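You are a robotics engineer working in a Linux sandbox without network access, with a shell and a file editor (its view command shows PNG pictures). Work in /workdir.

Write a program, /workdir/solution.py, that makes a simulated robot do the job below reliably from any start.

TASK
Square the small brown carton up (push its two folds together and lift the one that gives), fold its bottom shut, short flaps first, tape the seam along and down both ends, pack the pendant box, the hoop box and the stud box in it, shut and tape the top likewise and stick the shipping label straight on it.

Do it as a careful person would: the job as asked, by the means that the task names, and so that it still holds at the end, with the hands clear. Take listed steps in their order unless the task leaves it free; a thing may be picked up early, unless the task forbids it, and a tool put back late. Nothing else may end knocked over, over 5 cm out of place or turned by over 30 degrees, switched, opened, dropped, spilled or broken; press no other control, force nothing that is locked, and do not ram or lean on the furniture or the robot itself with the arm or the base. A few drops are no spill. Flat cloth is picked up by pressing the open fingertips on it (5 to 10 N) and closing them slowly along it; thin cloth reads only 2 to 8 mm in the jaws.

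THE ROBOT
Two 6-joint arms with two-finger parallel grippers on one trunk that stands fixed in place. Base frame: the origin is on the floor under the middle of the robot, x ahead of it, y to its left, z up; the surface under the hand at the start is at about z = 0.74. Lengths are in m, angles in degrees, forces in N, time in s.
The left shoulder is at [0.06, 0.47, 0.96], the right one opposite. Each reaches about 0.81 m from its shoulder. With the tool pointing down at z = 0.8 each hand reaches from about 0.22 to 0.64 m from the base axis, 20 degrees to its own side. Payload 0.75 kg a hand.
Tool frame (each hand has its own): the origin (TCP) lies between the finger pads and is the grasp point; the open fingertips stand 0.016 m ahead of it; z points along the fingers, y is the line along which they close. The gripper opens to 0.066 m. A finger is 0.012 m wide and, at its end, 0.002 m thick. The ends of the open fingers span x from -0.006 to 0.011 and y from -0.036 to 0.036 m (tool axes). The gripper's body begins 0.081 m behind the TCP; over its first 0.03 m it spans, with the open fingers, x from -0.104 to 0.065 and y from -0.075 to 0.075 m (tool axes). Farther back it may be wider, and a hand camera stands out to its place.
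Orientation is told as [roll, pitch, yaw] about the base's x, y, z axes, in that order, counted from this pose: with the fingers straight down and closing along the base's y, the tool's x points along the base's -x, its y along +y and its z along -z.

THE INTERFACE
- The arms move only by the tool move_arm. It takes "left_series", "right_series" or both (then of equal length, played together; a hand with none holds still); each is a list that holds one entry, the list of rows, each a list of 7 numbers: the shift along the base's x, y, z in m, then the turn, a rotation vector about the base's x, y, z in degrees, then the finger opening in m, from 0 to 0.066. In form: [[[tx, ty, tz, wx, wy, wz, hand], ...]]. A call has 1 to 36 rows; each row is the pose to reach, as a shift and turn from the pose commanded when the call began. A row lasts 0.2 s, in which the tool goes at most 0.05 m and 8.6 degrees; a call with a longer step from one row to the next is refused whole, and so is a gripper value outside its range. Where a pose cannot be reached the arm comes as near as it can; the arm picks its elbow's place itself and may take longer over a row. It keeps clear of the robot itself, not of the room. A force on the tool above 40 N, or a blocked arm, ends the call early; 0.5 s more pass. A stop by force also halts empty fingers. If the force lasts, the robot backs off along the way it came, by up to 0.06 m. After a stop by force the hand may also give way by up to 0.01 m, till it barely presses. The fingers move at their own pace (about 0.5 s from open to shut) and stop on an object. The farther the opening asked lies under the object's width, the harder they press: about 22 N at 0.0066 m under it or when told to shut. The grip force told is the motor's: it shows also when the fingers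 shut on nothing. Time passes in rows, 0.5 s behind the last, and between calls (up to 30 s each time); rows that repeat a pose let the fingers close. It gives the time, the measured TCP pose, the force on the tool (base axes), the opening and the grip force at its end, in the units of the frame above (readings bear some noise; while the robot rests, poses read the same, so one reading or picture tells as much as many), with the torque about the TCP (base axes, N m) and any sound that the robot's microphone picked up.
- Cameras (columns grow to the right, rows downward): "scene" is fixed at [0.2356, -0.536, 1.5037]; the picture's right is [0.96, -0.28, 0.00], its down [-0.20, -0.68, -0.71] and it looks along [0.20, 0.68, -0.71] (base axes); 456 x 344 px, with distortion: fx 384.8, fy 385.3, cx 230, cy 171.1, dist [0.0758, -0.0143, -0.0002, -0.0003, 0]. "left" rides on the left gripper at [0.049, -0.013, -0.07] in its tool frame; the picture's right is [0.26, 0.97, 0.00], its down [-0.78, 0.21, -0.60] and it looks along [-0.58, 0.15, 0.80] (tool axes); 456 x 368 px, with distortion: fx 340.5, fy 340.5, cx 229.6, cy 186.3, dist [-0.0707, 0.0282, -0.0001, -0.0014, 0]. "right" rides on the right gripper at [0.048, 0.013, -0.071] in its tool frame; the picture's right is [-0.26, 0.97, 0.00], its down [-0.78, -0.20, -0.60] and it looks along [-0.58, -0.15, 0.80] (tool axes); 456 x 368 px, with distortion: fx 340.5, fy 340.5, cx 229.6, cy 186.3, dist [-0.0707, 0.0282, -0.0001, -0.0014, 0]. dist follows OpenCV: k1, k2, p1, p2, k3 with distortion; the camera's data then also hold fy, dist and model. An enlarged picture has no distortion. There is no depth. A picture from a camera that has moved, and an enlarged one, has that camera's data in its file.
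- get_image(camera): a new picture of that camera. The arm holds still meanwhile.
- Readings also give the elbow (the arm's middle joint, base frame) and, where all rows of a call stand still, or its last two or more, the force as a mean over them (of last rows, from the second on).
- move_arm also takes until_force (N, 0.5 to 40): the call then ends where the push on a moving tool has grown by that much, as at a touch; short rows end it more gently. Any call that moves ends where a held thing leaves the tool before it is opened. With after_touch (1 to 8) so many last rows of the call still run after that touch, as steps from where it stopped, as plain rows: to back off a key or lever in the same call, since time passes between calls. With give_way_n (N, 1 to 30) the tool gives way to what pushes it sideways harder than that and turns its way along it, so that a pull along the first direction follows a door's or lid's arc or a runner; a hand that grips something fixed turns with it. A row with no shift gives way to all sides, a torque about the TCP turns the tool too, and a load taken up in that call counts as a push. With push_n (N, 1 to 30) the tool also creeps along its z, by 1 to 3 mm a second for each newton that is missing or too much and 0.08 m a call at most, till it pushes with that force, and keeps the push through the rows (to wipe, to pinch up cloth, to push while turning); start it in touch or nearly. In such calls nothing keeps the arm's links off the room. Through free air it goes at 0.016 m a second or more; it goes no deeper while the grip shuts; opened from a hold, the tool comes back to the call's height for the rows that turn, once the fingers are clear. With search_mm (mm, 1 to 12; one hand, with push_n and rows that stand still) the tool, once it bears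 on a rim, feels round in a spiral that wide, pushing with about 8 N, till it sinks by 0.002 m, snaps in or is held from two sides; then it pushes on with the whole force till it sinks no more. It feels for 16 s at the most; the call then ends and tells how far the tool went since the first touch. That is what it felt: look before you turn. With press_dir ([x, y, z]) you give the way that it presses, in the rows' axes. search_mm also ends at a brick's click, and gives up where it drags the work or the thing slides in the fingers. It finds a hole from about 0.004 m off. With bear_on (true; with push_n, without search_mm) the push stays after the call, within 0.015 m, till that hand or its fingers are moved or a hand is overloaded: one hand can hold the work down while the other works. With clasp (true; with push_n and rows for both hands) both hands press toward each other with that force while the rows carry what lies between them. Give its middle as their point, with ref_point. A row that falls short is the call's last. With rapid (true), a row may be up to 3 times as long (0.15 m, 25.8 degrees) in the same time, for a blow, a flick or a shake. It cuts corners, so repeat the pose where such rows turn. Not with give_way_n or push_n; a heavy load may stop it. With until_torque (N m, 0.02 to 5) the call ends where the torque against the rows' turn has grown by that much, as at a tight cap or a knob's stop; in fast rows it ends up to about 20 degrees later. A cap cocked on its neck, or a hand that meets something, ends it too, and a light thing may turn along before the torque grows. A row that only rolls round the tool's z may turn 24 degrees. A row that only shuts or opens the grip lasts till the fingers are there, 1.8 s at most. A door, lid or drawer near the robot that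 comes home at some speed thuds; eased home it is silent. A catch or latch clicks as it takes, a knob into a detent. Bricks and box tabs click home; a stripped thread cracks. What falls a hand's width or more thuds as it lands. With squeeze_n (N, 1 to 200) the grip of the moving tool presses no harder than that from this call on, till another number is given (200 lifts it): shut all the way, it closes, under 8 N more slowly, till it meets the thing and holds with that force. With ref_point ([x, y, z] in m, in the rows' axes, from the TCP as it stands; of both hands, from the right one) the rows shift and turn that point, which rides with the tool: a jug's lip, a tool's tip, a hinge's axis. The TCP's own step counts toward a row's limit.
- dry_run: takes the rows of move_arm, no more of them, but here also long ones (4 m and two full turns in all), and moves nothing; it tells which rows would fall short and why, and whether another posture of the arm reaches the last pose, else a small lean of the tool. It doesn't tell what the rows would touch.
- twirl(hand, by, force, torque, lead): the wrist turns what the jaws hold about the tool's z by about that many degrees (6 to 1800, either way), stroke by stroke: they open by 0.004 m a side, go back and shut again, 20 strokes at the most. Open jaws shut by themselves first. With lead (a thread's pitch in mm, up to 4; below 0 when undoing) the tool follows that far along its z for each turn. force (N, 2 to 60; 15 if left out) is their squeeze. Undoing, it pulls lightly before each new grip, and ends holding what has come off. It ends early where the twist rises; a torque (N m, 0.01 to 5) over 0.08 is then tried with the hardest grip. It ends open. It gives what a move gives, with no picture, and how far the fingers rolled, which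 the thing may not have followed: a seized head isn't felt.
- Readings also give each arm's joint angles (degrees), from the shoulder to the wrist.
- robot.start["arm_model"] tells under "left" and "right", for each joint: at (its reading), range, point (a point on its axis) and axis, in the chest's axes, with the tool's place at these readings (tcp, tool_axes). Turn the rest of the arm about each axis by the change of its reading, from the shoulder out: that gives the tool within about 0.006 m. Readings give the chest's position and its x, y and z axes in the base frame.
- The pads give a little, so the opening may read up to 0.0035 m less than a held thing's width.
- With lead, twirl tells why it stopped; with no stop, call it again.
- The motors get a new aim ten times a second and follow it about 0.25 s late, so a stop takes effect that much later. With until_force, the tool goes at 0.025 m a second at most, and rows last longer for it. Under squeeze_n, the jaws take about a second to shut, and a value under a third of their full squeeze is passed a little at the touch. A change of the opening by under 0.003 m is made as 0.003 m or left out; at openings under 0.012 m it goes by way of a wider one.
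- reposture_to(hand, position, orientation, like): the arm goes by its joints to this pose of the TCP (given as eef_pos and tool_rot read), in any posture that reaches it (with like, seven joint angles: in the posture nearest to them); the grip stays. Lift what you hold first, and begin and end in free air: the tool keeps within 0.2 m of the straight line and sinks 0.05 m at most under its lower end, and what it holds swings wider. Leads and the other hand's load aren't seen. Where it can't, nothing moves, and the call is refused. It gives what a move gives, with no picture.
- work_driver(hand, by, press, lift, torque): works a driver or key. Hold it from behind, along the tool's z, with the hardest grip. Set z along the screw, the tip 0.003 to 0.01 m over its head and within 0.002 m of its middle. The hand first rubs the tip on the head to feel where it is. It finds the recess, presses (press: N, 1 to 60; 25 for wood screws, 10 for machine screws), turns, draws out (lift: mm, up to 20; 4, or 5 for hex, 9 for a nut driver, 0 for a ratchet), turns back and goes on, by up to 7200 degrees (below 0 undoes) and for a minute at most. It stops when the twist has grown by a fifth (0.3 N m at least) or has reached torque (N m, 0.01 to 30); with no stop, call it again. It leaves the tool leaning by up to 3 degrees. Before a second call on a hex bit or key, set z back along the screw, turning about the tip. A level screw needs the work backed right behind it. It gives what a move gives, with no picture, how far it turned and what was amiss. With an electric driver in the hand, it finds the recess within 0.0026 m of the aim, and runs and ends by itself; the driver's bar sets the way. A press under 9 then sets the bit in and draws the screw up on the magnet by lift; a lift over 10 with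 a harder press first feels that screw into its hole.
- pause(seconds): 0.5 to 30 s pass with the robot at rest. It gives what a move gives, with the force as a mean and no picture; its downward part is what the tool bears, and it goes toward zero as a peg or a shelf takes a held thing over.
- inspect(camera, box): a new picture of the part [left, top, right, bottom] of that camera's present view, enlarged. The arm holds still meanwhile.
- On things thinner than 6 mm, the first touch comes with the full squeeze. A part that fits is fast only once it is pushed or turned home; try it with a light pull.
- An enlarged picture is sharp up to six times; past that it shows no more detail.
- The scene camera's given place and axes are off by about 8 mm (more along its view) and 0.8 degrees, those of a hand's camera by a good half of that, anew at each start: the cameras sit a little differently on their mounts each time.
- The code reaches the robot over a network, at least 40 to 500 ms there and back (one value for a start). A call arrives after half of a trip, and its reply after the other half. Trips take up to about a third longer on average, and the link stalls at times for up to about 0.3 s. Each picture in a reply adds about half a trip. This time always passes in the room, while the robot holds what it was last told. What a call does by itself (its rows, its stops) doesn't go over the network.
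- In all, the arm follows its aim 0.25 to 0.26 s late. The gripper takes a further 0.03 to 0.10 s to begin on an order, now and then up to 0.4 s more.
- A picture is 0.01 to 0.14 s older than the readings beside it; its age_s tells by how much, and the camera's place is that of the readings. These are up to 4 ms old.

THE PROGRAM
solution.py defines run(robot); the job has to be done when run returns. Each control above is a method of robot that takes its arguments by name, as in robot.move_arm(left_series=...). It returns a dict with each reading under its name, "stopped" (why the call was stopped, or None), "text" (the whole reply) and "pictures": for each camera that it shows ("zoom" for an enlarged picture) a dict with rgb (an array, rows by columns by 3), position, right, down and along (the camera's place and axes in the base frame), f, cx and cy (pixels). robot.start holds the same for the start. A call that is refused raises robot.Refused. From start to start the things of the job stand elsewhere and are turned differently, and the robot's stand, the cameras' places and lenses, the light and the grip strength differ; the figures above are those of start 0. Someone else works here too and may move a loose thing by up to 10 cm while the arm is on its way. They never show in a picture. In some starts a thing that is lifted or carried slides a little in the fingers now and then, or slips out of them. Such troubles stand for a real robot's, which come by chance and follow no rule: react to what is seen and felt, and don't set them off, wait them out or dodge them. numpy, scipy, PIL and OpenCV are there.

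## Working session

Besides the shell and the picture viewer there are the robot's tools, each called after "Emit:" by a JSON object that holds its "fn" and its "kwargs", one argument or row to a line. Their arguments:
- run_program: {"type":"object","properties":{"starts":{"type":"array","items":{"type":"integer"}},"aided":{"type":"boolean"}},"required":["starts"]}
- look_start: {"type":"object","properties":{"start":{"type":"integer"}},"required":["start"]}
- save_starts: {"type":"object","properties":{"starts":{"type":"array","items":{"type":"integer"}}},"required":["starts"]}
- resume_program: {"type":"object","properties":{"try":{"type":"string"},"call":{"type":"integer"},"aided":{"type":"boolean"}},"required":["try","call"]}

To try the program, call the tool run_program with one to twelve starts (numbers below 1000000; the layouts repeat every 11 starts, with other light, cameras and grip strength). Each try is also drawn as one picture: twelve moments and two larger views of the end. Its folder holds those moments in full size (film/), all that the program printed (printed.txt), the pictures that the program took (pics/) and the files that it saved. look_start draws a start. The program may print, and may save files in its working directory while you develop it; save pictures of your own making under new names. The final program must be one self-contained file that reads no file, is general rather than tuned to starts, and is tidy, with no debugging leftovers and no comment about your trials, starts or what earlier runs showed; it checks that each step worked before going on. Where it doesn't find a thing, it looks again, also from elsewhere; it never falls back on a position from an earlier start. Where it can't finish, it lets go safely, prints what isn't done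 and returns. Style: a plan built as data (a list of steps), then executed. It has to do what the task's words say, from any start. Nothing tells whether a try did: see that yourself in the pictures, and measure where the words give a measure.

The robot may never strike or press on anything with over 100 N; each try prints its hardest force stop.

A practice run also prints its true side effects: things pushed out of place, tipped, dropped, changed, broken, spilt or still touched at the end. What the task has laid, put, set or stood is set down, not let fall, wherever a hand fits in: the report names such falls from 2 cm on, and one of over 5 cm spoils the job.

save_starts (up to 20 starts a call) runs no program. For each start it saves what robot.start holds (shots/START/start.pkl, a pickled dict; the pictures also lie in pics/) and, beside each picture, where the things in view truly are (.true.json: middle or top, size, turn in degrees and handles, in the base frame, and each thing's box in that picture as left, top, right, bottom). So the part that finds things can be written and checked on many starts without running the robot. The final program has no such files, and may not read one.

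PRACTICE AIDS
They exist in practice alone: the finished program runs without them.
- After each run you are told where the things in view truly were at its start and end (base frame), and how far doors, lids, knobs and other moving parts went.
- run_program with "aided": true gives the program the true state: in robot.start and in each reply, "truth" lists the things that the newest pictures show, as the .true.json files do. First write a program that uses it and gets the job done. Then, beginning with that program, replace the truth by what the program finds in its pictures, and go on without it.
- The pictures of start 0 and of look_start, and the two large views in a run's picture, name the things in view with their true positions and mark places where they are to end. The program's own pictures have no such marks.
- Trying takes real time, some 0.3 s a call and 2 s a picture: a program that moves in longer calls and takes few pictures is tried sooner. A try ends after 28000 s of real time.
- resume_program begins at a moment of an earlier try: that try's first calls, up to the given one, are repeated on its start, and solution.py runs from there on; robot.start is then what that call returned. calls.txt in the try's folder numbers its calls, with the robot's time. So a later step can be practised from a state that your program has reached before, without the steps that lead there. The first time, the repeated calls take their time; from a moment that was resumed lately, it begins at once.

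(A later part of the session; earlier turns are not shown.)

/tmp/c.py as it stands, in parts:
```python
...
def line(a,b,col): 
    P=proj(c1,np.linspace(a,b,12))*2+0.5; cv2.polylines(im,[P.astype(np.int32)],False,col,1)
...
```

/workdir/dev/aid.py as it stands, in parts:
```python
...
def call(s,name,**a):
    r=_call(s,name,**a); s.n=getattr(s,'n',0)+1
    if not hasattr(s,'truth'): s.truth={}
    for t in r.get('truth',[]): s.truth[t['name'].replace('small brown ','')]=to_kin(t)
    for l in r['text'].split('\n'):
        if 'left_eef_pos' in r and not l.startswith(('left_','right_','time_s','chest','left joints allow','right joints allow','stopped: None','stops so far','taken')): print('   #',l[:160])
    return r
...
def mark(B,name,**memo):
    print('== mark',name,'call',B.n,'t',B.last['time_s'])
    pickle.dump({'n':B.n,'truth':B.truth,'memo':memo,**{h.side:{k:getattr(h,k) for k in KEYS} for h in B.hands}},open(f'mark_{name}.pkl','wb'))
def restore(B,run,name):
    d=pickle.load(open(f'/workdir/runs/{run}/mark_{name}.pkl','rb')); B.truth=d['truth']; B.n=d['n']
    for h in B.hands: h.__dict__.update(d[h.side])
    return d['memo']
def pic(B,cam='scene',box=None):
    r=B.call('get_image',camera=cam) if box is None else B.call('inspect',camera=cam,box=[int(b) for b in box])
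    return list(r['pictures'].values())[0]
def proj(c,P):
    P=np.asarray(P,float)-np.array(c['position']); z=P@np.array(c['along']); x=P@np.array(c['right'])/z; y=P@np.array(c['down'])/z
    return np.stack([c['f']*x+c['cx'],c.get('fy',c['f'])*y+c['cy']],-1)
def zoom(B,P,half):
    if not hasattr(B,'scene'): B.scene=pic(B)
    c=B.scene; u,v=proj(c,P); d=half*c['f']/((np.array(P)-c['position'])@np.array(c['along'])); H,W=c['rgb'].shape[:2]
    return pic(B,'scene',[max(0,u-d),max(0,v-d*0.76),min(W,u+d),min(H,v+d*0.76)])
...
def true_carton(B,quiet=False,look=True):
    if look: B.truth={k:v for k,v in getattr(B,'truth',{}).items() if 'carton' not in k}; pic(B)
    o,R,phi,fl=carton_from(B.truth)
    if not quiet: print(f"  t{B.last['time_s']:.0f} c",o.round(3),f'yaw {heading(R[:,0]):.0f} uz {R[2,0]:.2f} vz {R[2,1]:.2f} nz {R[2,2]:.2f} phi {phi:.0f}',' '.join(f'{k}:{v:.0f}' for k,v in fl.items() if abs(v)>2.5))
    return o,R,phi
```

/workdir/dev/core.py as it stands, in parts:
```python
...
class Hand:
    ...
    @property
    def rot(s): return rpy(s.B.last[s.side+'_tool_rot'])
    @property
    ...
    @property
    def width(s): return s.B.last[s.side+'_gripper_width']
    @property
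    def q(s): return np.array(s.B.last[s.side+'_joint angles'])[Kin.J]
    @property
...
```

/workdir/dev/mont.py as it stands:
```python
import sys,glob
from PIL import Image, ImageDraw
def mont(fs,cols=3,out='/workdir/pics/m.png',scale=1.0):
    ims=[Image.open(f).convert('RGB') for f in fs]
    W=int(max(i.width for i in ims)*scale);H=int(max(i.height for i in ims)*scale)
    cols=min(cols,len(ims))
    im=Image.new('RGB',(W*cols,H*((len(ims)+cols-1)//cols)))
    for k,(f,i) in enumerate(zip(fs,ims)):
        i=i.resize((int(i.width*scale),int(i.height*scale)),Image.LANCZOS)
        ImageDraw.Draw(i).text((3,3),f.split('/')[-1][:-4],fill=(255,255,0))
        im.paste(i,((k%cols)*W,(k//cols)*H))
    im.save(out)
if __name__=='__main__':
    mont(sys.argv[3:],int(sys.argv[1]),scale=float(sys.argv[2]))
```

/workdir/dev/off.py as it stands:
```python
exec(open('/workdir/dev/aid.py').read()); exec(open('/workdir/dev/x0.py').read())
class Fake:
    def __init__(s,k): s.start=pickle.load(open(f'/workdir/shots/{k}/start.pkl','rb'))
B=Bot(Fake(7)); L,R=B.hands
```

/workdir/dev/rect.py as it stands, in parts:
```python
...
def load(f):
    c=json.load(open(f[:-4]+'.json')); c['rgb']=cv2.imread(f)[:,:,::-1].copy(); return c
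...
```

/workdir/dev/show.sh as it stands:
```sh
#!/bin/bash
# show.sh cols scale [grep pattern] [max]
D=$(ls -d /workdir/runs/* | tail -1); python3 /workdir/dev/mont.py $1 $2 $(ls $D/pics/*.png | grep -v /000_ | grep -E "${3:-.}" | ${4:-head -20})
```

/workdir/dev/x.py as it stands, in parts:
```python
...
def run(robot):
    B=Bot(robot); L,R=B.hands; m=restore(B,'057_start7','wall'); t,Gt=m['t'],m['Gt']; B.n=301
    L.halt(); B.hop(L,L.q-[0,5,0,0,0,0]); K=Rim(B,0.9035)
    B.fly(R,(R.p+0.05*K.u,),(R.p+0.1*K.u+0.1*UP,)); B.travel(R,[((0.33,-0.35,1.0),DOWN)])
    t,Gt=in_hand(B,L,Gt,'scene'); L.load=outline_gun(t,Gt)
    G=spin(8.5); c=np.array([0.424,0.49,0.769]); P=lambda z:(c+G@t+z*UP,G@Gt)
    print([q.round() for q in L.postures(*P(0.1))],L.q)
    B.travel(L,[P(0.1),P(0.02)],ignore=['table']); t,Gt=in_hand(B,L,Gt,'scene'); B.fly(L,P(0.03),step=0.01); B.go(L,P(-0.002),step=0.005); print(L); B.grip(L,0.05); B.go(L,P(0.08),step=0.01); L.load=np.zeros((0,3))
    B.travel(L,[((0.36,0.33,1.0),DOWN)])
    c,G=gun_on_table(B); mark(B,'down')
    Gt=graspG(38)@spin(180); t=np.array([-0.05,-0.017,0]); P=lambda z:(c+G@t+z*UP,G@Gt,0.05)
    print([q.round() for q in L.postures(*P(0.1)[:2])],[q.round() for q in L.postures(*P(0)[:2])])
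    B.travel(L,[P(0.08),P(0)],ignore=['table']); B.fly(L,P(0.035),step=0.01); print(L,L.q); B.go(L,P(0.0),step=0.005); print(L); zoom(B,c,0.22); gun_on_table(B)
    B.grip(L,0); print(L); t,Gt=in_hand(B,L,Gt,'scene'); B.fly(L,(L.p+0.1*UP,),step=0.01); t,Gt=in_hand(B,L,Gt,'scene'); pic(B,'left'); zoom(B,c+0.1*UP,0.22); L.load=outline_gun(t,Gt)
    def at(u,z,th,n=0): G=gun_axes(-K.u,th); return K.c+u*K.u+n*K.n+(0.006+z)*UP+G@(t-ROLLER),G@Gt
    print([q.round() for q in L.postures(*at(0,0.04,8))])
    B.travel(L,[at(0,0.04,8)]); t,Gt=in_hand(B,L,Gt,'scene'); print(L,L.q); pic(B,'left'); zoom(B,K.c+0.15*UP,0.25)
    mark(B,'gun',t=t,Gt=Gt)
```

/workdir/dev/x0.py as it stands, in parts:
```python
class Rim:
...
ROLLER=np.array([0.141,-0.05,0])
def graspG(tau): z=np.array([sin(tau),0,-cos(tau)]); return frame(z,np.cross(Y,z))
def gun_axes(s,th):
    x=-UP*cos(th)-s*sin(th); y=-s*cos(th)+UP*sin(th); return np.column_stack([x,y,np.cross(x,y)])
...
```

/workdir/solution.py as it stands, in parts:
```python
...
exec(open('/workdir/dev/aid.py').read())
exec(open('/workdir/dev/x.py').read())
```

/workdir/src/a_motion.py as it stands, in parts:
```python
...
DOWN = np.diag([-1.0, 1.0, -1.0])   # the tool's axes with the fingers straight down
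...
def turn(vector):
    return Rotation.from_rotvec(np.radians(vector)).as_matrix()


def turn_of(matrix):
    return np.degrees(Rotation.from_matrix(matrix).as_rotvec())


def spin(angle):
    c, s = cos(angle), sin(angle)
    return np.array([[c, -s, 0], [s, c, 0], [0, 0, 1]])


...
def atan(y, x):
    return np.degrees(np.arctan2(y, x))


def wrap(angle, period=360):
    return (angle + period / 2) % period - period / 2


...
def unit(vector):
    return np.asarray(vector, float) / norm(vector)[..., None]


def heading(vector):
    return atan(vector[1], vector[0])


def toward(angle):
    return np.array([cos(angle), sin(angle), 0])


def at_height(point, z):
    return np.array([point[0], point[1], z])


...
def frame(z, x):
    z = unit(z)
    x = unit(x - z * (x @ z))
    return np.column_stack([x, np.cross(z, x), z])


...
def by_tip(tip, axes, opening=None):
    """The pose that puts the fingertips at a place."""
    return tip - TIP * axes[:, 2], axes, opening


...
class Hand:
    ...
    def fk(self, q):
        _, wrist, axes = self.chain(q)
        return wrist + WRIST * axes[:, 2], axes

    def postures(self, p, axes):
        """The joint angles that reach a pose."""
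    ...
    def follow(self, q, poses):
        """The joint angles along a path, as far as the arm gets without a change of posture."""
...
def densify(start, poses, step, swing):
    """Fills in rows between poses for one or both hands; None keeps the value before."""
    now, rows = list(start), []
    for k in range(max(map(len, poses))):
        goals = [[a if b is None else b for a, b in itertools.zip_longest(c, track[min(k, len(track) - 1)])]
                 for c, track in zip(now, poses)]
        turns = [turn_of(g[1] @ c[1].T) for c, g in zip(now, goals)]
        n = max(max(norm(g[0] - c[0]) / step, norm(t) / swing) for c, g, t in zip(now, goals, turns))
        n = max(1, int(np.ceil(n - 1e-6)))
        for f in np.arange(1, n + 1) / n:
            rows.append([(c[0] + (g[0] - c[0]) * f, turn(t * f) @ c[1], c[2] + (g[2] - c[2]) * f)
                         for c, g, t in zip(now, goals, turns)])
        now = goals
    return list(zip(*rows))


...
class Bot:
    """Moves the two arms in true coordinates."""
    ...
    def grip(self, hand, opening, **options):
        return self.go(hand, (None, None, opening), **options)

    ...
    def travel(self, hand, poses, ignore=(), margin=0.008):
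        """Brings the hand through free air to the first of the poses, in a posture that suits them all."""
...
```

```bash
cd /workdir; python3 - <<'E'
s=open('src/a_motion.py').read()
s=s.replace("        turns = [turn_of(g[1] @ c[1].T) for c, g in zip(now, goals)]","        turns = [turn_of(g[1] @ c[1].T) for c, g in zip(now, goals)]")
open('src/a_motion.py','w').write(s)
E
cat > dev/fake.py <<'E'
"""runs dev/x.py against an ideal robot, to catch slips and reach errors: fake.py run markname"""
import sys,pickle,os,json,glob,copy
exec(open('/workdir/dev/aid.py').read())
os.chdir('/tmp')
class Fake:
    class Refused(Exception): pass
    def __init__(s,run,name):
        k=int(run.split('start')[1]); s.start=pickle.load(open(f'/workdir/shots/{k}/start.pkl','rb')); s.B=Bot(s); s.S=dict(s.start); s.rows=0; s.calls=0; s.pics=0
        s.T={}
        for f in sorted(glob.glob(f'/workdir/shots/{k}/pics/*.true.json')):
            for t in json.load(open(f))['things']: s.T[t['name']]=t
        s.q={h.side:h.q_read for h in s.B.hands}; s.w={'left':.066,'right':.066}
        if name:
            d=pickle.load(open(f'/workdir/runs/{run}/mark_{name}.pkl','rb'))
            for h in s.B.hands: s.q[h.side]=d[h.side]['q']-d[h.side]['offset']; s.w[h.side]=d[h.side]['w']
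            s.T={('small brown '+n if n.startswith('carton') else n):dict(t,name=('small brown '+n if n.startswith('carton') else n)) for n,t in d['truth'].items()}
        s.cmd={h.side:h.fk(s.q[h.side]) for h in s.B.hands}
        s.start=s.reply()
    def reply(s,**k):
        r=dict(s.S,stopped=None,text='',**k)
        for h in s.B.hands:
            p,A=h.fk(s.q[h.side]); r[h.side+'_eef_pos']=list(p); r[h.side+'_tool_rot']=list(Rotation.from_matrix(A@DOWN).as_euler('xyz',True))
            r[h.side+'_joint angles']=list(np.insert(s.q[h.side],2,0)); r[h.side+'_gripper_width']=s.w[h.side]
        return r
    def move_arm(s,**a):
        s.calls+=1
        for h in s.B.hands:
            if h.side+'_series' in a:
                p0,A0=s.cmd[h.side]; rows=a[h.side+'_series'][0]; assert len(rows)<=36
                for r in rows:
                    pose=p0+r[:3],turn(r[3:6])@A0; qs=h.postures(*pose)
                    if qs:
                        q=min(qs,key=lambda q:abs(q-s.q[h.side]).max())
                        if abs(q-s.q[h.side]).max()>30: print('   ! jump',h.side,s.q[h.side].round(),q.round())
                        s.q[h.side]=q
                    else: print('   ! no ik',h.side,pose[0])
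                s.cmd[h.side]=pose; s.w[h.side]=r[6]
        s.rows+=len(rows); return s.reply()
    def reposture_to(s,hand,position,orientation,like):
        s.calls+=1; h=s.B.hands[hand=='right']; s.q[hand]=np.delete(like,2); s.cmd[hand]=h.fk(s.q[hand]); return s.reply()
    def pause(s,seconds): return s.reply()
    def get_image(s,camera): s.pics+=1; return {'text':'','pictures':{camera:s.S['pictures'][camera]},'truth':list(s.T.values())}
    def inspect(s,camera,box): return s.get_image(camera)
F=Fake(sys.argv[1],sys.argv[2] if len(sys.argv)>2 else None); FAKE=True
exec(open('/workdir/dev/x.py').read())
run(F); print('calls',F.calls,'rows',F.rows,'pics',F.pics)
E
sed -i 's/\[((0.33,-0.35,1.0),DOWN)\]/[(np.array([0.33,-0.35,1.0]),DOWN)]/; s/\[((0.36,0.33,1.0),DOWN)\]/[(np.array([0.36,0.33,1.0]),DOWN)]/' dev/x.py
cat >> dev/x0.py <<'E'
if 'FAKE' in globals():
    def in_hand(B,h,Gt,cam='left'): return np.array([-0.05,-0.016,0]),Gt
    def gun_on_table(B,cam='scene'): return np.array([0.424,0.49,0.769]),spin(8.5)
E
python3 dev/fake.py 057_start7 wall
```

```text
   # 
  t0 c [0.385 0.1   0.861] yaw -102 uz -0.00 vz -1.00 nz -0.00 phi 87 bB:90 fB:90 lB:90 rB:90
   # 
   # 
   # 
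[array([   5.,   -9.,  152., -102.,    7.,  113.]), array([  5.,  -9., 152.,  78.,  -7., -67.])] [ -5.309  -3.99  141.181 -70.848 -55.322 -72.186]
   # 
   # 
   # 
   # 
   # 
l [0.385 0.466 0.77 ] lag [ 8 -1  3] F [0 0 0] w 0.0000
   # 
   # 
   # 
   # 
== mark down call 315 t 0.0
[array([  7.,  -8., 151., -89.,   9., -79.]), array([  7.,  -8., 151.,  91.,  -9., 101.])] [array([   7.,   19.,  153., -162.,   30.,   -4.])]
   # 
   # 
   # 
l [0.378 0.466 0.805] lag [1 0 1] F [0 0 0] w 0.0500 [   6.502    8.922  153.355 -153.988   21.308  -12.524]
   # 
l [0.386 0.465 0.772] lag [ 9 -1  3] F [0 0 0] w 0.0500
   # 
l [0.386 0.465 0.772] lag [ 9 -1  3] F [0 0 0] w 0.0000
   # 
[array([ 62.,   2.,  87., -41.,  56.,  66.]), array([  62.,    2.,   87.,  139.,  -56., -114.])]Traceback (most recent call last):
  File "/workdir/dev/fake.py", line 46, in <module>
    run(F); print('calls',F.calls,'rows',F.rows,'pics',F.pics)
    ~~~^^^
  File "<string>", line 18, in run
  File "/workdir/src/a_motion.py", line 330, in travel
    raise Failed(f'the {hand.side} hand has no posture for {np.round(poses[0][0], 3)}')
Failed: the left hand has no posture for [0.383 0.093 1.143]
```

```bash
cd /workdir; sed -i "s/if 'left_eef_pos' in r and not l.startswith/if l and 'left_eef_pos' in r and not l.startswith/" dev/aid.py; sed -i "s/B.travel(L,\[at(0,0.04,8)\])/B.travel(L,[at(0,0.04,8)],ignore=['carton'])/" dev/x.py; python3 dev/fake.py 057_start7 wall | tail -4
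```

```text
[array([ 62.,   2.,  87., -41.,  56.,  66.]), array([  62.,    2.,   87.,  139.,  -56., -114.])]
l [0.382 0.088 1.131] lag [ -1  -5 -12] F [0 0 0] w 0.0000 [ 62.045   1.825  86.805 -41.154  55.871  66.211]
== mark gun call 331 t 0.0
calls 23 rows 53 pics 7
```

Emit:
{"fn": "resume_program", "kwargs": {
  "try": "057_start7",
  "call": 301,
  "aided": true
}}

```text
start 7: the program ran to its end; ended at 409 s after 39 calls; force stops 0; side effects: tape gun is still touched; picture: runs/059_start7/film.png
truly, at the start (base frame, m): pendant box middle [0.26, -0.044, 0.757], turned 0.0 degrees; small brown carton inside top [0.33, 0.275, 0.818], turned -90.0 degrees; hoop box middle [0.549, 0.082, 0.757], turned -180.0 degrees; stud box middle [0.413, -0.146, 0.757], turned 34.0 degrees; shipping label middle [0.563, -0.05, 0.815], turned -90.0 degrees; small brown carton right wall middle [0.37, 0.1, 0.744], turned to 2.0 degrees (shut 90.0, open 0.0); small brown carton left wall middle [0.37, 0.3, 0.748], turned to 2.0 degrees (shut 90.0, open 0.0); small brown carton back wall middle [0.37, 0.125, 0.751], turned to 178.0 degrees (shut 90.0, open 0.0); small brown carton right bottom flap middle [0.29, 0.1, 0.744], turned to -0.0 degrees (shut 90.0, open 0.0); small brown carton left top flap middle [0.45, 0.3, 0.748], turned to 0.0 degrees (shut 90.0, open 0.0); small brown carton front top flap middle [0.454, 0.275, 0.742], turned to 0.0 degrees (shut 90.0, open 0.0); small brown carton back bottom flap middle [0.286, 0.125, 0.751], turned to 0.0 degrees (shut 90.0, open 0.0); small brown carton right top flap middle [0.45, 0.1, 0.744], turned to -0.0 degrees (shut 90.0, open 0.0); small brown carton left bottom flap middle [0.29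, 0.3, 0.748], turned to 0.0 degrees (shut 90.0, open 0.0); small brown carton back top flap middle [0.454, 0.125, 0.751], turned to 0.0 degrees (shut 90.0, open 0.0); small brown carton front bottom flap middle [0.286, 0.275, 0.742], turned to 0.0 degrees (shut 90.0, open 0.0)
truly, at the end (base frame, m): small brown carton middle [0.288, 0.135, 0.861], turned -100.0 degrees; pendant box middle [0.288, -0.56, 0.757], turned 4.0 degrees; hoop box middle [0.549, 0.082, 0.757], turned -180.0 degrees; stud box middle [0.285, -0.468, 0.757], turned 2.0 degrees; shipping label middle [0.563, -0.05, 0.815], turned -90.0 degrees; red tape gun middle [0.347, 0.084, 1.086], turned -125.0 degrees; small brown carton front bottom flap middle [0.326, 0.129, 0.907], turned to 90.0 degrees (shut 90.0, open 0.0); small brown carton back bottom flap middle [0.401, 0.11, 0.907], turned to 89.9 degrees (shut 90.0, open 0.0); small brown carton right bottom flap middle [0.354, 0.056, 0.903], turned to 89.7 degrees (shut 90.0, open 0.0); small brown carton back wall middle [0.439, 0.103, 0.861], turned to 92.6 degrees (shut 90.0, open 0.0); small brown carton right wall middle [0.347, 0.019, 0.861], turned to 87.4 degrees (shut 90.0, open 0.0); black fan pendant middle [0.505, -0.315, 0.77], turned -90.0 degrees; gold fan pendant middle [0.541, -0.315, 0.77], turned -90.0 degrees; copper fan pendant middle [0.577, -0.315, 0.77], turned -90.0 degrees; small brown carton right top flap middle [0.346, 0.019, 0.782], turned to -0.0 degrees (shut 90.0, open 0.0); small brown carton front top flap middle [0.289, 0.135, 0.778], turned to 0.8 degrees (shut 90.0, open 0.0)
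truly, parts that move: small brown carton right wall turns from 90 (shut) to 0 (open) degrees: 2 at the start, 2 to 87.4 on the way, 87.4 at the end; small brown carton left wall turns from 90 (shut) to 0 (open) degrees: 2 at the start, 2 to 87.4 on the way, 87.4 at the end; small brown carton back wall turns from 90 (shut) to 0 (open) degrees: 178 at the start, 92.6 to 178 on the way, 92.6 at the end; small brown carton right bottom flap turns from 90 (shut) to 0 (open) degrees: -0 at the start, -0 to 89.7 on the way, 89.7 at the end; small brown carton left top flap turns from 90 (shut) to 0 (open) degrees: 0 at the start, 0 to 0 on the way, 0 at the end; small brown carton front top flap turns from 90 (shut) to 0 (open) degrees: 0 at the start, 0 to 0.8 on the way, 0.8 at the end; small brown carton back bottom flap turns from 90 (shut) to 0 (open) degrees: 0 at the start, 0 to 90 on the way, 89.9 at the end; small brown carton right top flap turns from 90 (shut) to 0 (open) degrees: -0 at the start, -0 to -0 on the way, -0 at the end
  t362 c [0.374 0.11  0.861] yaw -101 uz 0.00 vz -1.00 nz -0.00 phi 87 bB:90 fB:90 lB:90 rB:90
  gun: tcp [-0.047 -0.014  0.003] tau 37 y [-0.057  0.998 -0.004] roller [0.425 0.285 0.937] w 0.0225
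[array([  7.,  -8., 150., -75.,  11.,  90.]), array([  7.,  -8., 150., 105., -11., -90.])] [  -7.52  -21.35  127.49 -106.84  -45.23  -41.85]
  gun: tcp [-0.052 -0.015 -0.002] tau 40 y [-0.041  0.998  0.042] roller [0.572 0.466 0.859] w 0.022
l [0.381 0.463 0.767] lag [ 6 -4  2] F [-3 -1  3] w 0.0220
gun [0.43  0.486 0.769] 7.54 0
== mark down call 319 t 388.1
[array([  7.,  -7., 150., -89.,   9., -79.]), array([  7.,  -7., 150.,  91.,  -9., 101.])] [array([   7.,   19.,  152., -162.,   30.,   -4.])]
l [0.382 0.463 0.805] lag [0 0 1] F [1 0 4] w 0.0500 [   6.558    9.378  152.374 -154.913   20.714  -12.454]
l [0.386 0.463 0.769] lag [4 0 0] F [-3 -1  4] w 0.0500
gun [0.43  0.486 0.769] 7.54 0
l [0.388 0.463 0.769] lag [5 0 0] F [-3 -2  3] w 0.0217
  gun: tcp [-0.045 -0.015  0.   ] tau 39 y [-0.002 -1.     0.01 ] roller [0.577 0.454 0.769] w 0.0217
  gun: tcp [-0.048 -0.015 -0.002] tau 50 y [ 0.006 -1.    -0.015] roller [0.568 0.456 0.83 ] w 0.0217
[array([ 59.,   3.,  80., -26.,  65.,  54.]), array([  59.,    3.,   80.,  154.,  -65., -126.])]
  gun: tcp [-0.044 -0.015 -0.   ] tau 50 y [-0.004 -1.     0.003] roller [0.357 0.109 0.94 ] w 0.0217
l [0.365 0.095 1.128] lag [-10  -7 -13] F [-4  8 -9] w 0.0217 [ 58.892   3.119  79.961 -25.913  64.823  54.399]
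== mark gun call 339 t 407.9
```

```bash
cd /workdir; bash dev/show.sh 3 0.75 'zoom|left' 'tail -6'
```

```text
(no output)
```

View /workdir/pics/m.png

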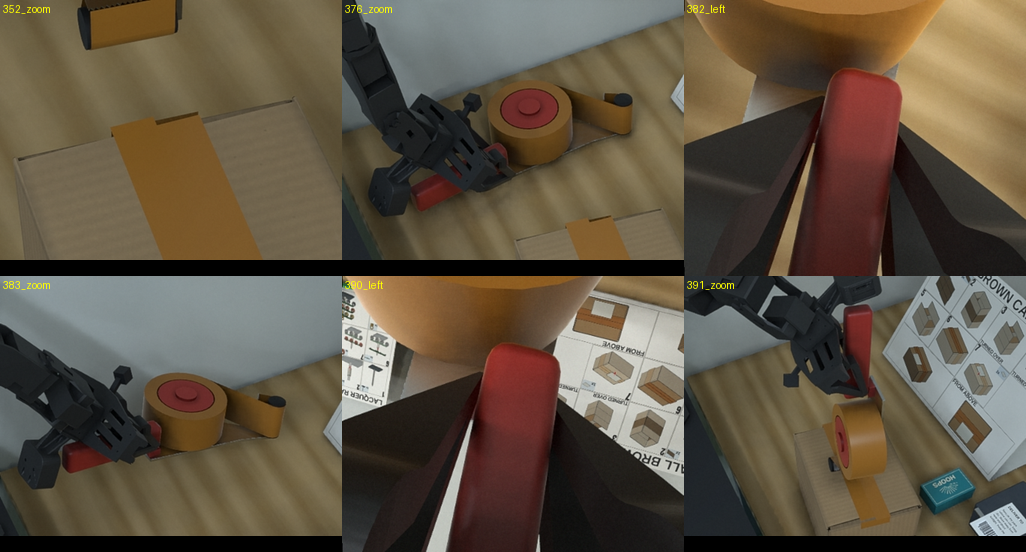

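```bash
cd /workdir; cat > /tmp/a.py <<'E'
exec(open('/workdir/dev/off.py').read())
t=np.array([-0.046,-0.015,0]); Gt=graspG(50)@spin(180)
P=[(.15,-.045,6),(.085,-.045,6),(.085,-.004,8),(.094,.014,12),(.088,-.012,14),(.05,-.014,22),(-.05,-.014,40),(-.1,-.014,55),(-.122,-.008,60),(-.105,-.03,62),(-.095,-.06,62),(-.1,-.06,40),(-.15,-.06,45),(-.16,.03,45)]
for rim in (0.9035,0.83):
  for yaw in (-90,-100,-110,-120,-130):
    row=[]
    for x,y in [(x,y) for x in (0.3,0.35,0.41) for y in (0.06,0.12,0.18,0.24)]:
        c=np.array([x,y,rim]); u=toward(yaw)
        def at(uu,z,th): G=gun_axes(-u,th); return c+uu*u+(0.006+z)*UP+G@(t-ROLLER),G@Gt,0
        D=densify([at(*P[0])],[[at(*p) for p in P]],0.006,1.5)[0]; best='   --   '
        for q in L.postures(*D[0][:2]):
            path=np.array(L.follow(q,D))
            if len(path)==len(D): best='%2.0f/%2.0f/%2.0f'%(abs(path[:,4]).min(),min((path-L.limits[:,0]).min(),(L.limits[:,1]-path).min()),path[:,2].min())
        row.append(best)
    print(rim,yaw,' | '.join(row))
E
python3 /tmp/a.py
```

```text
0.9035 -90    --    |    --    | 31/16/75 | 37/23/91 |    --    | 20/20/45 | 28/24/70 | 33/30/86 |    --    | 22/22/28 | 27/34/61 | 31/39/79
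0.9035 -100 18/23/33 | 26/24/64 | 32/28/83 | 38/33/98 | 22/15/19 | 26/33/60 | 31/36/80 | 36/41/94 |    --    | 28/34/51 | 32/48/73 | 35/47/88
0.9035 -110 26/35/52 | 30/37/75 | 35/39/92 | 40/36/105 | 28/33/48 | 31/47/72 | 35/46/89 | 39/39/102 | 32/27/37 | 34/43/65 | 36/48/83 | 39/41/91
0.9035 -120 31/44/66 | 34/48/85 | 38/40/99 | 42/33/101 | 34/42/63 | 36/49/82 | 39/41/95 | 41/34/90 | 38/38/56 | 39/43/77 | 40/41/79 | 40/34/74
0.9035 -130 36/50/77 | 38/43/93 | 41/35/92 | 43/28/88 | 39/42/75 | 40/42/81 | 40/35/79 | 40/28/74 | 44/32/60 | 42/32/60 | 39/31/58 | 38/26/52
0.83 -90    --    |    --    |    --    | 21/15/100 |    --    |  6/16/60 | 12/19/80 | 17/23/96 |    --    |  8/26/49 | 12/30/72 | 16/33/89
0.83 -100  5/19/52 | 10/19/76 | 16/21/93 | 22/25/108 |  8/24/46 | 12/29/72 | 16/30/90 | 20/33/104 | 12/17/32 | 15/34/64 | 18/42/83 | 21/45/98
0.83 -110 12/33/65 | 15/31/85 | 19/32/101 | 24/32/115 | 15/33/62 | 17/41/82 | 20/42/98 | 24/40/112 | 19/28/54 | 21/41/76 | 23/41/93 | 25/39/101
0.83 -120 18/42/77 | 20/43/95 | 23/40/109 | 27/37/110 | 21/40/74 | 22/42/92 | 24/40/104 | 27/38/99 | 26/35/69 | 26/34/87 | 27/33/89 | 26/30/84
0.83 -130 23/40/88 | 24/40/103 | 26/39/102 | 29/34/97 | 27/33/85 | 27/34/91 | 27/33/89 | 25/30/84 | 31/25/72 | 29/25/72 | 25/24/70 | 23/21/65
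```

```bash
cd /workdir; cat >> dev/x0.py <<'E'
P3=lambda *a: np.array(a,float)
def clasp_poses(B,c,A,gap,t,off=np.zeros(3)):
    """A: carton axes (u,v,n); the tools lean by t toward +v"""
    out={}
    for h in B.hands:
        Q=A@frame(P3(h.sign*cos(t),sin(t),0),-Y); out[h]=by_tip(c+A@(off-h.sign*gap*X),Q,OPEN)
    return out
E
cat > dev/x.py <<'E'
exec(open('/workdir/dev/x0.py').read())
def run(robot):
    B=Bot(robot); L,R=B.hands; restore(B,'059_start7','down')
    K=Rim(B,0.9035); cam=np.array(pic(B)['position']); D=[]
    for roll in (0,90):
        p=P3(0.33,-0.12,1.0); d=unit(p-cam); z=unit(np.cross(d,np.cross(P3(0.3,0.6,-0.5),d))); A=frame(z,d)@spin(roll)
        B.travel(R,[(p,A)])
        for w in (OPEN,0.055,0) if roll==0 else (0.055,):
            B.grip(R,w); D.append((zoom(B,p-0.09*z,0.17),R.pos,R.rot,w))
    pickle.dump(D,open('data.pkl','wb'))
    A=np.column_stack([K.u,-UP,np.cross(K.u,-UP)]); c=at_height(K.c,0.861); goal=P3(0.40,0.14,0.785)
    def state(f,gap,lift=0):
        M=spin(f*wrap(-104-heading(K.u)))@turn(180*f*K.u)@A
        return clasp_poses(B,c+(goal-c)*f+lift*UP,M,gap,15-38*f)
    S=[state(0,0.15,0.03),state(0,0.12),state(0,0.082),state(0,0.082,0.05)]+[state(f,0.082,0.05+0.05*sin(180*f)+0.02*f) for f in np.linspace(0,1,13)[1:]]+[state(1,0.082,-0.003),state(1,0.115),state(1,0.15,0.03)]
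    for h in B.hands: B.travel(h,[s[h] for s in S],ignore=['carton'],margin=0.0); print(h.q)
    def play(S,**o): B.play({h:[s[h] for s in S] for h in B.hands},**o); print(L,R); true_carton(B)
    play(S[1:2],free=True,step=0.01); play(S[2:3],step=0.006); play(S[3:4],step=0.01); play(S[4:10],step=0.015,swing=5); play(S[10:16],step=0.015,swing=5); play(S[16:17],step=0.006); zoom(B,goal,0.3)
    play(S[17:18],step=0.006); play(S[18:],step=0.01,free=True); pic(B,'left'); pic(B,'right')
    mark(B,'upright')
E
python3 dev/fake.py 059_start7 down
```

```text
  t0 c [0.385 0.1   0.861] yaw -102 uz 0.00 vz -1.00 nz -0.00 phi 87 bB:90 fB:90 lB:90 rB:90
[  2.799  32.945 107.866  73.086  84.383  38.746]
[ 41.736  25.07  124.871 134.173  51.936  21.834]
l [0.415 0.233 0.864] lag [ 1  0 -1] F [0 0 0] w 0.0660 r [ 0.355 -0.033  0.854] lag [ -1  -2 -11] F [1 1 1] w 0.0660
  t0 c [0.385 0.1   0.861] yaw -102 uz 0.00 vz -1.00 nz -0.00 phi 87 bB:90 fB:90 lB:90 rB:90
l [0.408 0.195 0.875] lag [2 0 9] F [0 0 0] w 0.0660 r [0.364 0.005 0.865] lag [ 0  0 -1] F [1 1 1] w 0.0660
  t0 c [0.385 0.1   0.861] yaw -102 uz 0.00 vz -1.00 nz -0.00 phi 87 bB:90 fB:90 lB:90 rB:90
l [0.405 0.196 0.925] lag [ 0  0 10] F [0 0 0] w 0.0660 r [0.36  0.002 0.921] lag [-3 -3  6] F [1 1 1] w 0.0660
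  t0 c [0.385 0.1   0.861] yaw -102 uz 0.00 vz -1.00 nz -0.00 phi 87 bB:90 fB:90 lB:90 rB:90
l [0.421 0.218 0.936] lag [5 3 3] F [0 0 0] w 0.0660 r [0.374 0.022 0.933] lag [ 3 -2  0] F [1 1 1] w 0.0660
  t0 c [0.385 0.1   0.861] yaw -102 uz 0.00 vz -1.00 nz -0.00 phi 87 bB:90 fB:90 lB:90 rB:90
l [0.428 0.237 0.871] lag [4 3 9] F [0 0 0] w 0.0660 r [0.373 0.041 0.854] lag [-3 -5 -8] F [1 1 1] w 0.0660
  t0 c [0.385 0.1   0.861] yaw -102 uz 0.00 vz -1.00 nz -0.00 phi 87 bB:90 fB:90 lB:90 rB:90
l [0.432 0.236 0.791] lag [8 2 3] F [0 0 0] w 0.0660 r [0.376 0.046 0.789] lag [0 0 0] F [1 1 1] w 0.0660
  t0 c [0.385 0.1   0.861] yaw -102 uz 0.00 vz -1.00 nz -0.00 phi 87 bB:90 fB:90 lB:90 rB:90
l [0.438 0.269 0.795] lag [7 3 4] F [0 0 0] w 0.0660 r [0.371 0.01  0.799] lag [ 2 -4  8] F [1 1 1] w 0.0660
  t0 c [0.385 0.1   0.861] yaw -102 uz 0.00 vz -1.00 nz -0.00 phi 87 bB:90 fB:90 lB:90 rB:90
l [0.449 0.304 0.833] lag [ 9  4 12] F [0 0 0] w 0.0660 r [ 0.361 -0.025  0.828] lag [ 0 -5  7] F [1 1 1] w 0.0660
  t0 c [0.385 0.1   0.861] yaw -102 uz 0.00 vz -1.00 nz -0.00 phi 87 bB:90 fB:90 lB:90 rB:90
== mark upright call 363 t 0.0
calls 26 rows 95 pics 18
```

Emit:
{"fn": "resume_program", "kwargs": {
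  "try": "059_start7",
  "call": 319,
  "aided": true
}}

```text
start 7: the program ran to its end; ended at 445 s after 46 calls; force stops 1, the hardest at 40 N; side effects: none; picture: runs/060_start7/film.png
truly, at the start (base frame, m): pendant box middle [0.26, -0.044, 0.757], turned 0.0 degrees; small brown carton inside top [0.33, 0.275, 0.818], turned -90.0 degrees; hoop box middle [0.549, 0.082, 0.757], turned -180.0 degrees; stud box middle [0.413, -0.146, 0.757], turned 34.0 degrees; shipping label middle [0.563, -0.05, 0.815], turned -90.0 degrees; small brown carton right wall middle [0.37, 0.1, 0.744], turned to 2.0 degrees (shut 90.0, open 0.0); small brown carton left wall middle [0.37, 0.3, 0.748], turned to 2.0 degrees (shut 90.0, open 0.0); small brown carton back wall middle [0.37, 0.125, 0.751], turned to 178.0 degrees (shut 90.0, open 0.0); small brown carton right bottom flap middle [0.29, 0.1, 0.744], turned to -0.0 degrees (shut 90.0, open 0.0); small brown carton left top flap middle [0.45, 0.3, 0.748], turned to 0.0 degrees (shut 90.0, open 0.0); small brown carton front top flap middle [0.454, 0.275, 0.742], turned to 0.0 degrees (shut 90.0, open 0.0); small brown carton back bottom flap middle [0.286, 0.125, 0.751], turned to 0.0 degrees (shut 90.0, open 0.0); small brown carton right top flap middle [0.45, 0.1, 0.744], turned to -0.0 degrees (shut 90.0, open 0.0); small brown carton left bottom flap middle [0.29, 0.3, 0.748], turned to 0.0 degrees (shut 90.0, open 0.0); small brown carton back top flap middle [0.454, 0.125, 0.751], turned to 0.0 degrees (shut 90.0, open 0.0); small brown carton front bottom flap middle [0.286, 0.275, 0.742], turned to 0.0 degrees (shut 90.0, open 0.0)
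truly, at the end (base frame, m): small brown carton middle [0.513, 0.073, 0.787], turned -123.0 degrees; hoop box middle [0.569, 0.061, 0.757], turned -162.0 degrees; shipping label middle [0.563, -0.05, 0.815], turned -90.0 degrees; small brown carton right wall middle [0.392, 0.026, 0.788], turned to 87.4 degrees (shut 90.0, open 0.0); small brown carton right top flap middle [0.41, 0.057, 0.844], turned to 68.0 degrees (shut 90.0, open 0.0); small brown carton left wall middle [0.501, 0.198, 0.788], turned to 87.4 degrees (shut 90.0, open 0.0); small brown carton left top flap middle [0.499, 0.195, 0.867], turned to 5.7 degrees (shut 90.0, open 0.0); small brown carton back top flap middle [0.379, 0.151, 0.872], turned to -1.1 degrees (shut 90.0, open 0.0); small brown carton back wall middle [0.38, 0.151, 0.788], turned to 92.6 degrees (shut 90.0, open 0.0); small brown carton left bottom flap middle [0.482, 0.165, 0.746], turned to 89.7 degrees (shut 90.0, open 0.0); small brown carton back bottom flap middle [0.412, 0.13, 0.742], turned to 89.9 degrees (shut 90.0, open 0.0); small brown carton front top flap middle [0.514, 0.073, 0.871], turned to -1.4 degrees (shut 90.0, open 0.0); small brown carton front bottom flap middle [0.481, 0.094, 0.742], turned to 89.9 degrees (shut 90.0, open 0.0); red tape gun middle [0.409, 0.497, 0.769], turned 9.0 degrees; label feeder middle [0.601, -0.05, 0.777], turned -90.0 degrees; leaflet middle [0.739, 0.28, 0.873], turned -90.0 degrees
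truly, parts that move: small brown carton right wall turns from 90 (shut) to 0 (open) degrees: 2 at the start, 2 to 87.4 on the way, 87.4 at the end; small brown carton left wall turns from 90 (shut) to 0 (open) degrees: 2 at the start, 2 to 87.4 on the way, 87.4 at the end; small brown carton back wall turns from 90 (shut) to 0 (open) degrees: 178 at the start, 92.6 to 178 on the way, 92.6 at the end; small brown carton right bottom flap turns from 90 (shut) to 0 (open) degrees: -0 at the start, -0 to 89.7 on the way, 89.7 at the end; small brown carton left top flap turns from 90 (shut) to 0 (open) degrees: 0 at the start, 0 to 14.1 on the way, 5.7 at the end; small brown carton front top flap turns from 90 (shut) to 0 (open) degrees: 0 at the start, -2.4 to 0.8 on the way, -1.4 at the end; small brown carton back bottom flap turns from 90 (shut) to 0 (open) degrees: 0 at the start, 0 to 90 on the way, 89.9 at the end; small brown carton right top flap turns from 90 (shut) to 0 (open) degrees: -0 at the start, -0 to 126.6 on the way, 68 at the end
  t388 c [0.374 0.11  0.861] yaw -101 uz 0.00 vz -1.00 nz -0.00 phi 87 bB:90 fB:90 lB:90 rB:90
[  1.233  30.614 112.838  73.269  83.681  36.186]
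[ 42.917  25.472 123.987 133.582  51.704  22.401]
l [0.4   0.244 0.866] lag [0 1 0] F [2 1 3] w 0.0660 r [ 0.348 -0.024  0.862] lag [-1 -1 -3] F [-4 -5  4] w 0.0660
  t420 c [0.374 0.11  0.861] yaw -101 uz 0.00 vz -1.00 nz -0.00 phi 87 bB:90 fB:90 lB:90 rB:90
   # stopped in row 7 (right hand): the force on the tool passed its limit at 40 N (the readings are from after the stop); the commanded pose is now the measured one
l [0.417 0.241 0.866] lag [0 0 0] F [1 0 0] w 0.0660 r [ 0.372 -0.003  0.865] lag [0 0 0] F [2 1 0] w 0.0660
  t422 c [0.395 0.117 0.861] yaw -101 uz 0.00 vz -1.00 nz -0.00 phi 87 bB:90 fB:90 lB:90 rB:90
l [0.418 0.242 0.921] lag [25 36  6] F [ 5 22 -4] w 0.0658 r [ 0.375 -0.003  0.912] lag [ 20 -17  -3] F [ -6 -22  -7] w 0.0658
  t424 c [0.397 0.118 0.908] yaw -100 uz -0.05 vz -0.99 nz -0.09 phi 87 bB:90 fB:90 lB:90 rB:90
l [0.433 0.25  0.938] lag [24 30  5] F [-3 17  1] w 0.0660 r [0.39  0.013 0.944] lag [ 24 -16  11] F [-12 -23   5] w 0.0660
  t430 c [0.415 0.131 0.937] yaw -101 uz 0.05 vz -0.10 nz 0.99 phi 87 bB:90 fB:90 lB:90 rB:90
l [0.437 0.249 0.871] lag [13 15 10] F [ 7  7 -1] w 0.0660 r [0.386 0.041 0.868] lag [ 9 -5  7] F [ 0 -4  4] w 0.0658
  t436 c [0.444 0.133 0.788] yaw -113 uz -0.00 vz 1.00 nz 0.00 phi 87 bB:90 fB:90 lB:90 lt:14 rB:90 rt:25
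l [0.436 0.243 0.796] lag [12  9  8] F [-2  4  4] w 0.0660 r [0.385 0.061 0.841] lag [ 9 15 52] F [ -7 -13  24] w 0.0660
  t440 c [0.457 0.098 0.788] yaw -128 uz 0.00 vz 1.00 nz -0.00 phi 87 bB:90 fB:90 lB:90 lt:6 rB:90 rt:100
l [0.435 0.264 0.798] lag [ 4 -2  7] F [-6  1  3] w 0.0660 r [0.363 0.032 0.83 ] lag [-5 18 39] F [-2  4  8] w 0.0660
  t442 c [0.439 0.073 0.827] yaw -128 uz -0.44 vz 0.90 nz -0.00 phi 87 bB:90 fB:90 lB:90 lt:6 rB:90 rt:127
l [0.443 0.299 0.828] lag [ 3 -1  7] F [-1  0 -4] w 0.0660 r [ 0.364 -0.016  0.84 ] lag [ 4  4 18] F [ 3  4 -3] w 0.0660
  t444 c [0.457 0.101 0.788] yaw -124 uz -0.00 vz 1.00 nz 0.00 phi 87 bB:90 fB:90 lB:90 lt:6 rB:90 rt:70
== mark upright call 364 t 443.7
```

View /workdir/runs/060_start7/film.png

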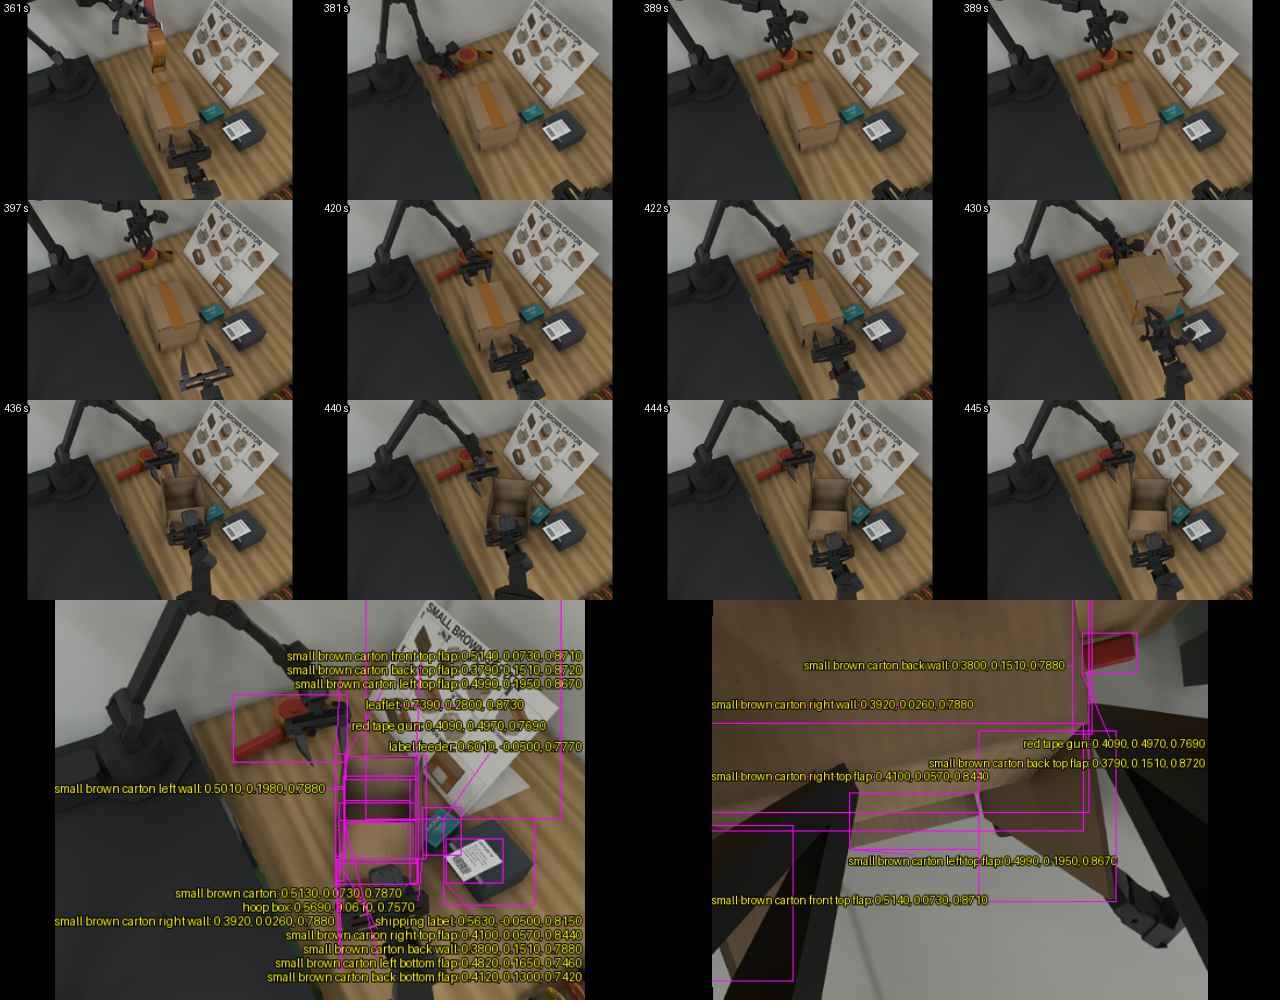

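```bash
cd /workdir; cat > /tmp/a.py <<'E'
exec(open('/workdir/dev/aid.py').read())
D=pickle.load(open('runs/060_start7/data.pkl','rb')); out=[]
for k,(c,p,A,w) in enumerate(D):
    s=0.0005; a=np.arange(-0.125,0.125,s); z=np.arange(-0.2,0.03,s); ax=A[:,1] if k<3 else A[:,0]
    P=p+a[None,:,None]*ax+z[:,None,None]*A[:,2]; uv=proj(c,P).astype(np.float32)
    im=cv2.remap(c['rgb'],uv[...,0],uv[...,1],cv2.INTER_LINEAR); im=(255*(im/255.)**0.55).astype(np.uint8)
    for g in np.arange(-0.125,0.126,0.025): cv2.line(im,(int((g+0.125)/s),0),(int((g+0.125)/s),len(z)),(255,255,0) if abs(g)>1e-6 else (255,0,0),1)
    for g in (0,-0.05,-0.081,-0.111,-0.15): cv2.line(im,(0,int((g+0.2)/s)),(len(a),int((g+0.2)/s)),(0,255,255),1)
    out.append(im)
cv2.imwrite('pics/m.png',np.vstack([np.hstack(out[:2]),np.hstack(out[2:])])[...,::-1])
E
python3 /tmp/a.py
```

```text
(no output)
```

View /workdir/pics/m.png

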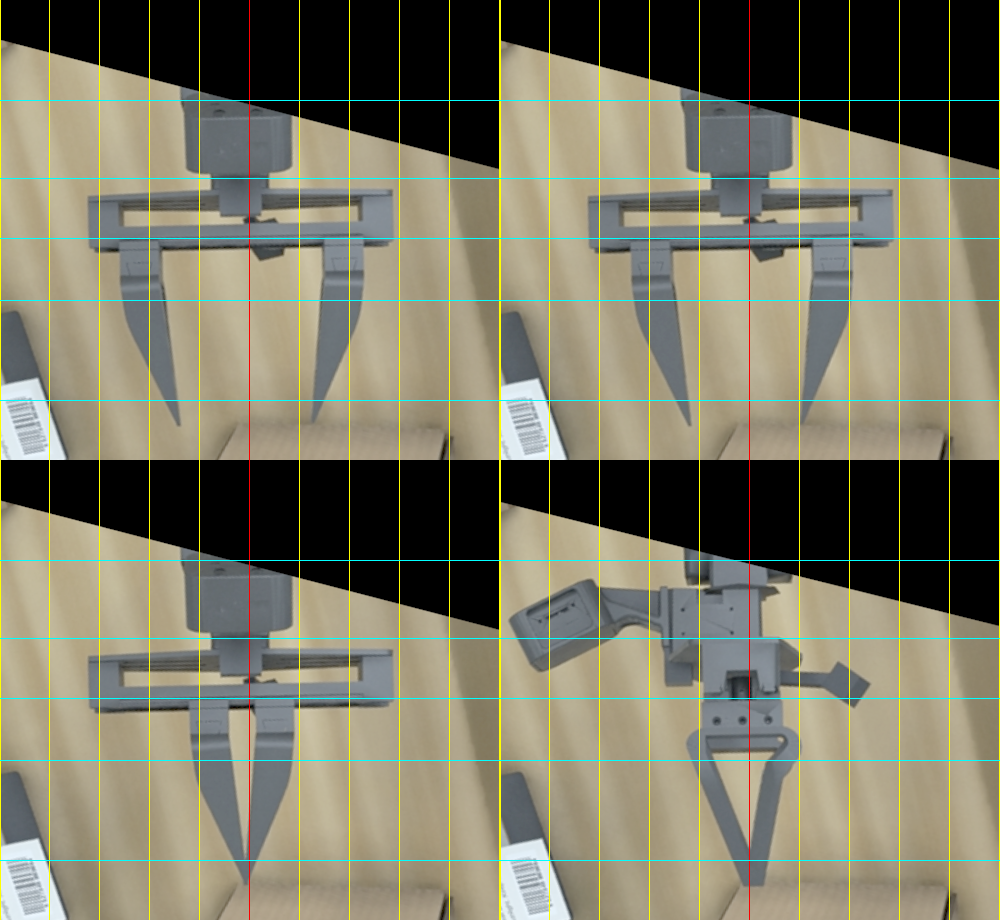

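```bash
cd /workdir
cat > dev/x.py <<'E'
exec(open('/workdir/dev/x0.py').read())
def run(robot):
    B=Bot(robot); L,R=B.hands; restore(B,'059_start7','down')
    K=Rim(B,0.9035)
    A=np.column_stack([K.u,-UP,np.cross(K.u,-UP)]); c=at_height(K.c,0.861); goal=P3(0.365,-0.02,0.787)
    corners=np.array([(0,v,n) for v in (-0.047,0.121) for n in (-0.079,0.079)])
    def state(f,gap,lift=0):
        M=spin(f*wrap(-90-heading(K.u)))@turn(180*f*K.u)@A
        return clasp_poses(B,at_height(c+(goal-c)*f,TABLE+lift-(corners@M[2]).min()),M,gap,15-35*f)
    g=0.093
    S=[state(0,0.15,0.03),state(0,0.12),state(0,g),state(0,g,0.015)]+[state(f,g,0.02) for f in np.linspace(0,1,13)[1:]]+[state(1,g,-0.002),state(1,0.115),state(1,0.15,0.03)]
    for h in B.hands: B.travel(h,[s[h] for s in S],ignore=['carton'],margin=0.0); print(h.q)
    def play(S,**o):
        B.play({h:[s[h] for s in S] for h in B.hands},**o); o,M,_=true_carton(B,1)
        tips=[(h.pos+0.013*h.rot[:,2]-o)@M for h in B.hands]
        print('z %.3f roll %.0f'%(o[2],atan(M[2,2],-M[2,1])),*[f'{np.round(1000*t).astype(int)} lag {np.round(1000*h.lag).astype(int)} F {np.round(h.force).astype(int)}' for t,h in zip(tips,B.hands)])
    play(S[1:2],free=True,step=0.01); mark(B,'clasp'); play(S[2:3],step=0.006); play(S[3:4],step=0.01)
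    for k in range(4,16): play(S[k:k+1],step=0.015,swing=5)
    play(S[16:17],step=0.006)
    play(S[17:18],step=0.006); play(S[18:],step=0.01,free=True); pic(B,'left'); pic(B,'right'); true_carton(B)
    mark(B,'upright')
E
python3 dev/fake.py 059_start7 down | tail -3
```

```text
  t0 c [0.385 0.1   0.861] yaw -102 uz 0.00 vz -1.00 nz -0.00 phi 87 bB:90 fB:90 lB:90 rB:90
== mark upright call 365 t 0.0
calls 24 rows 74 pics 22
```

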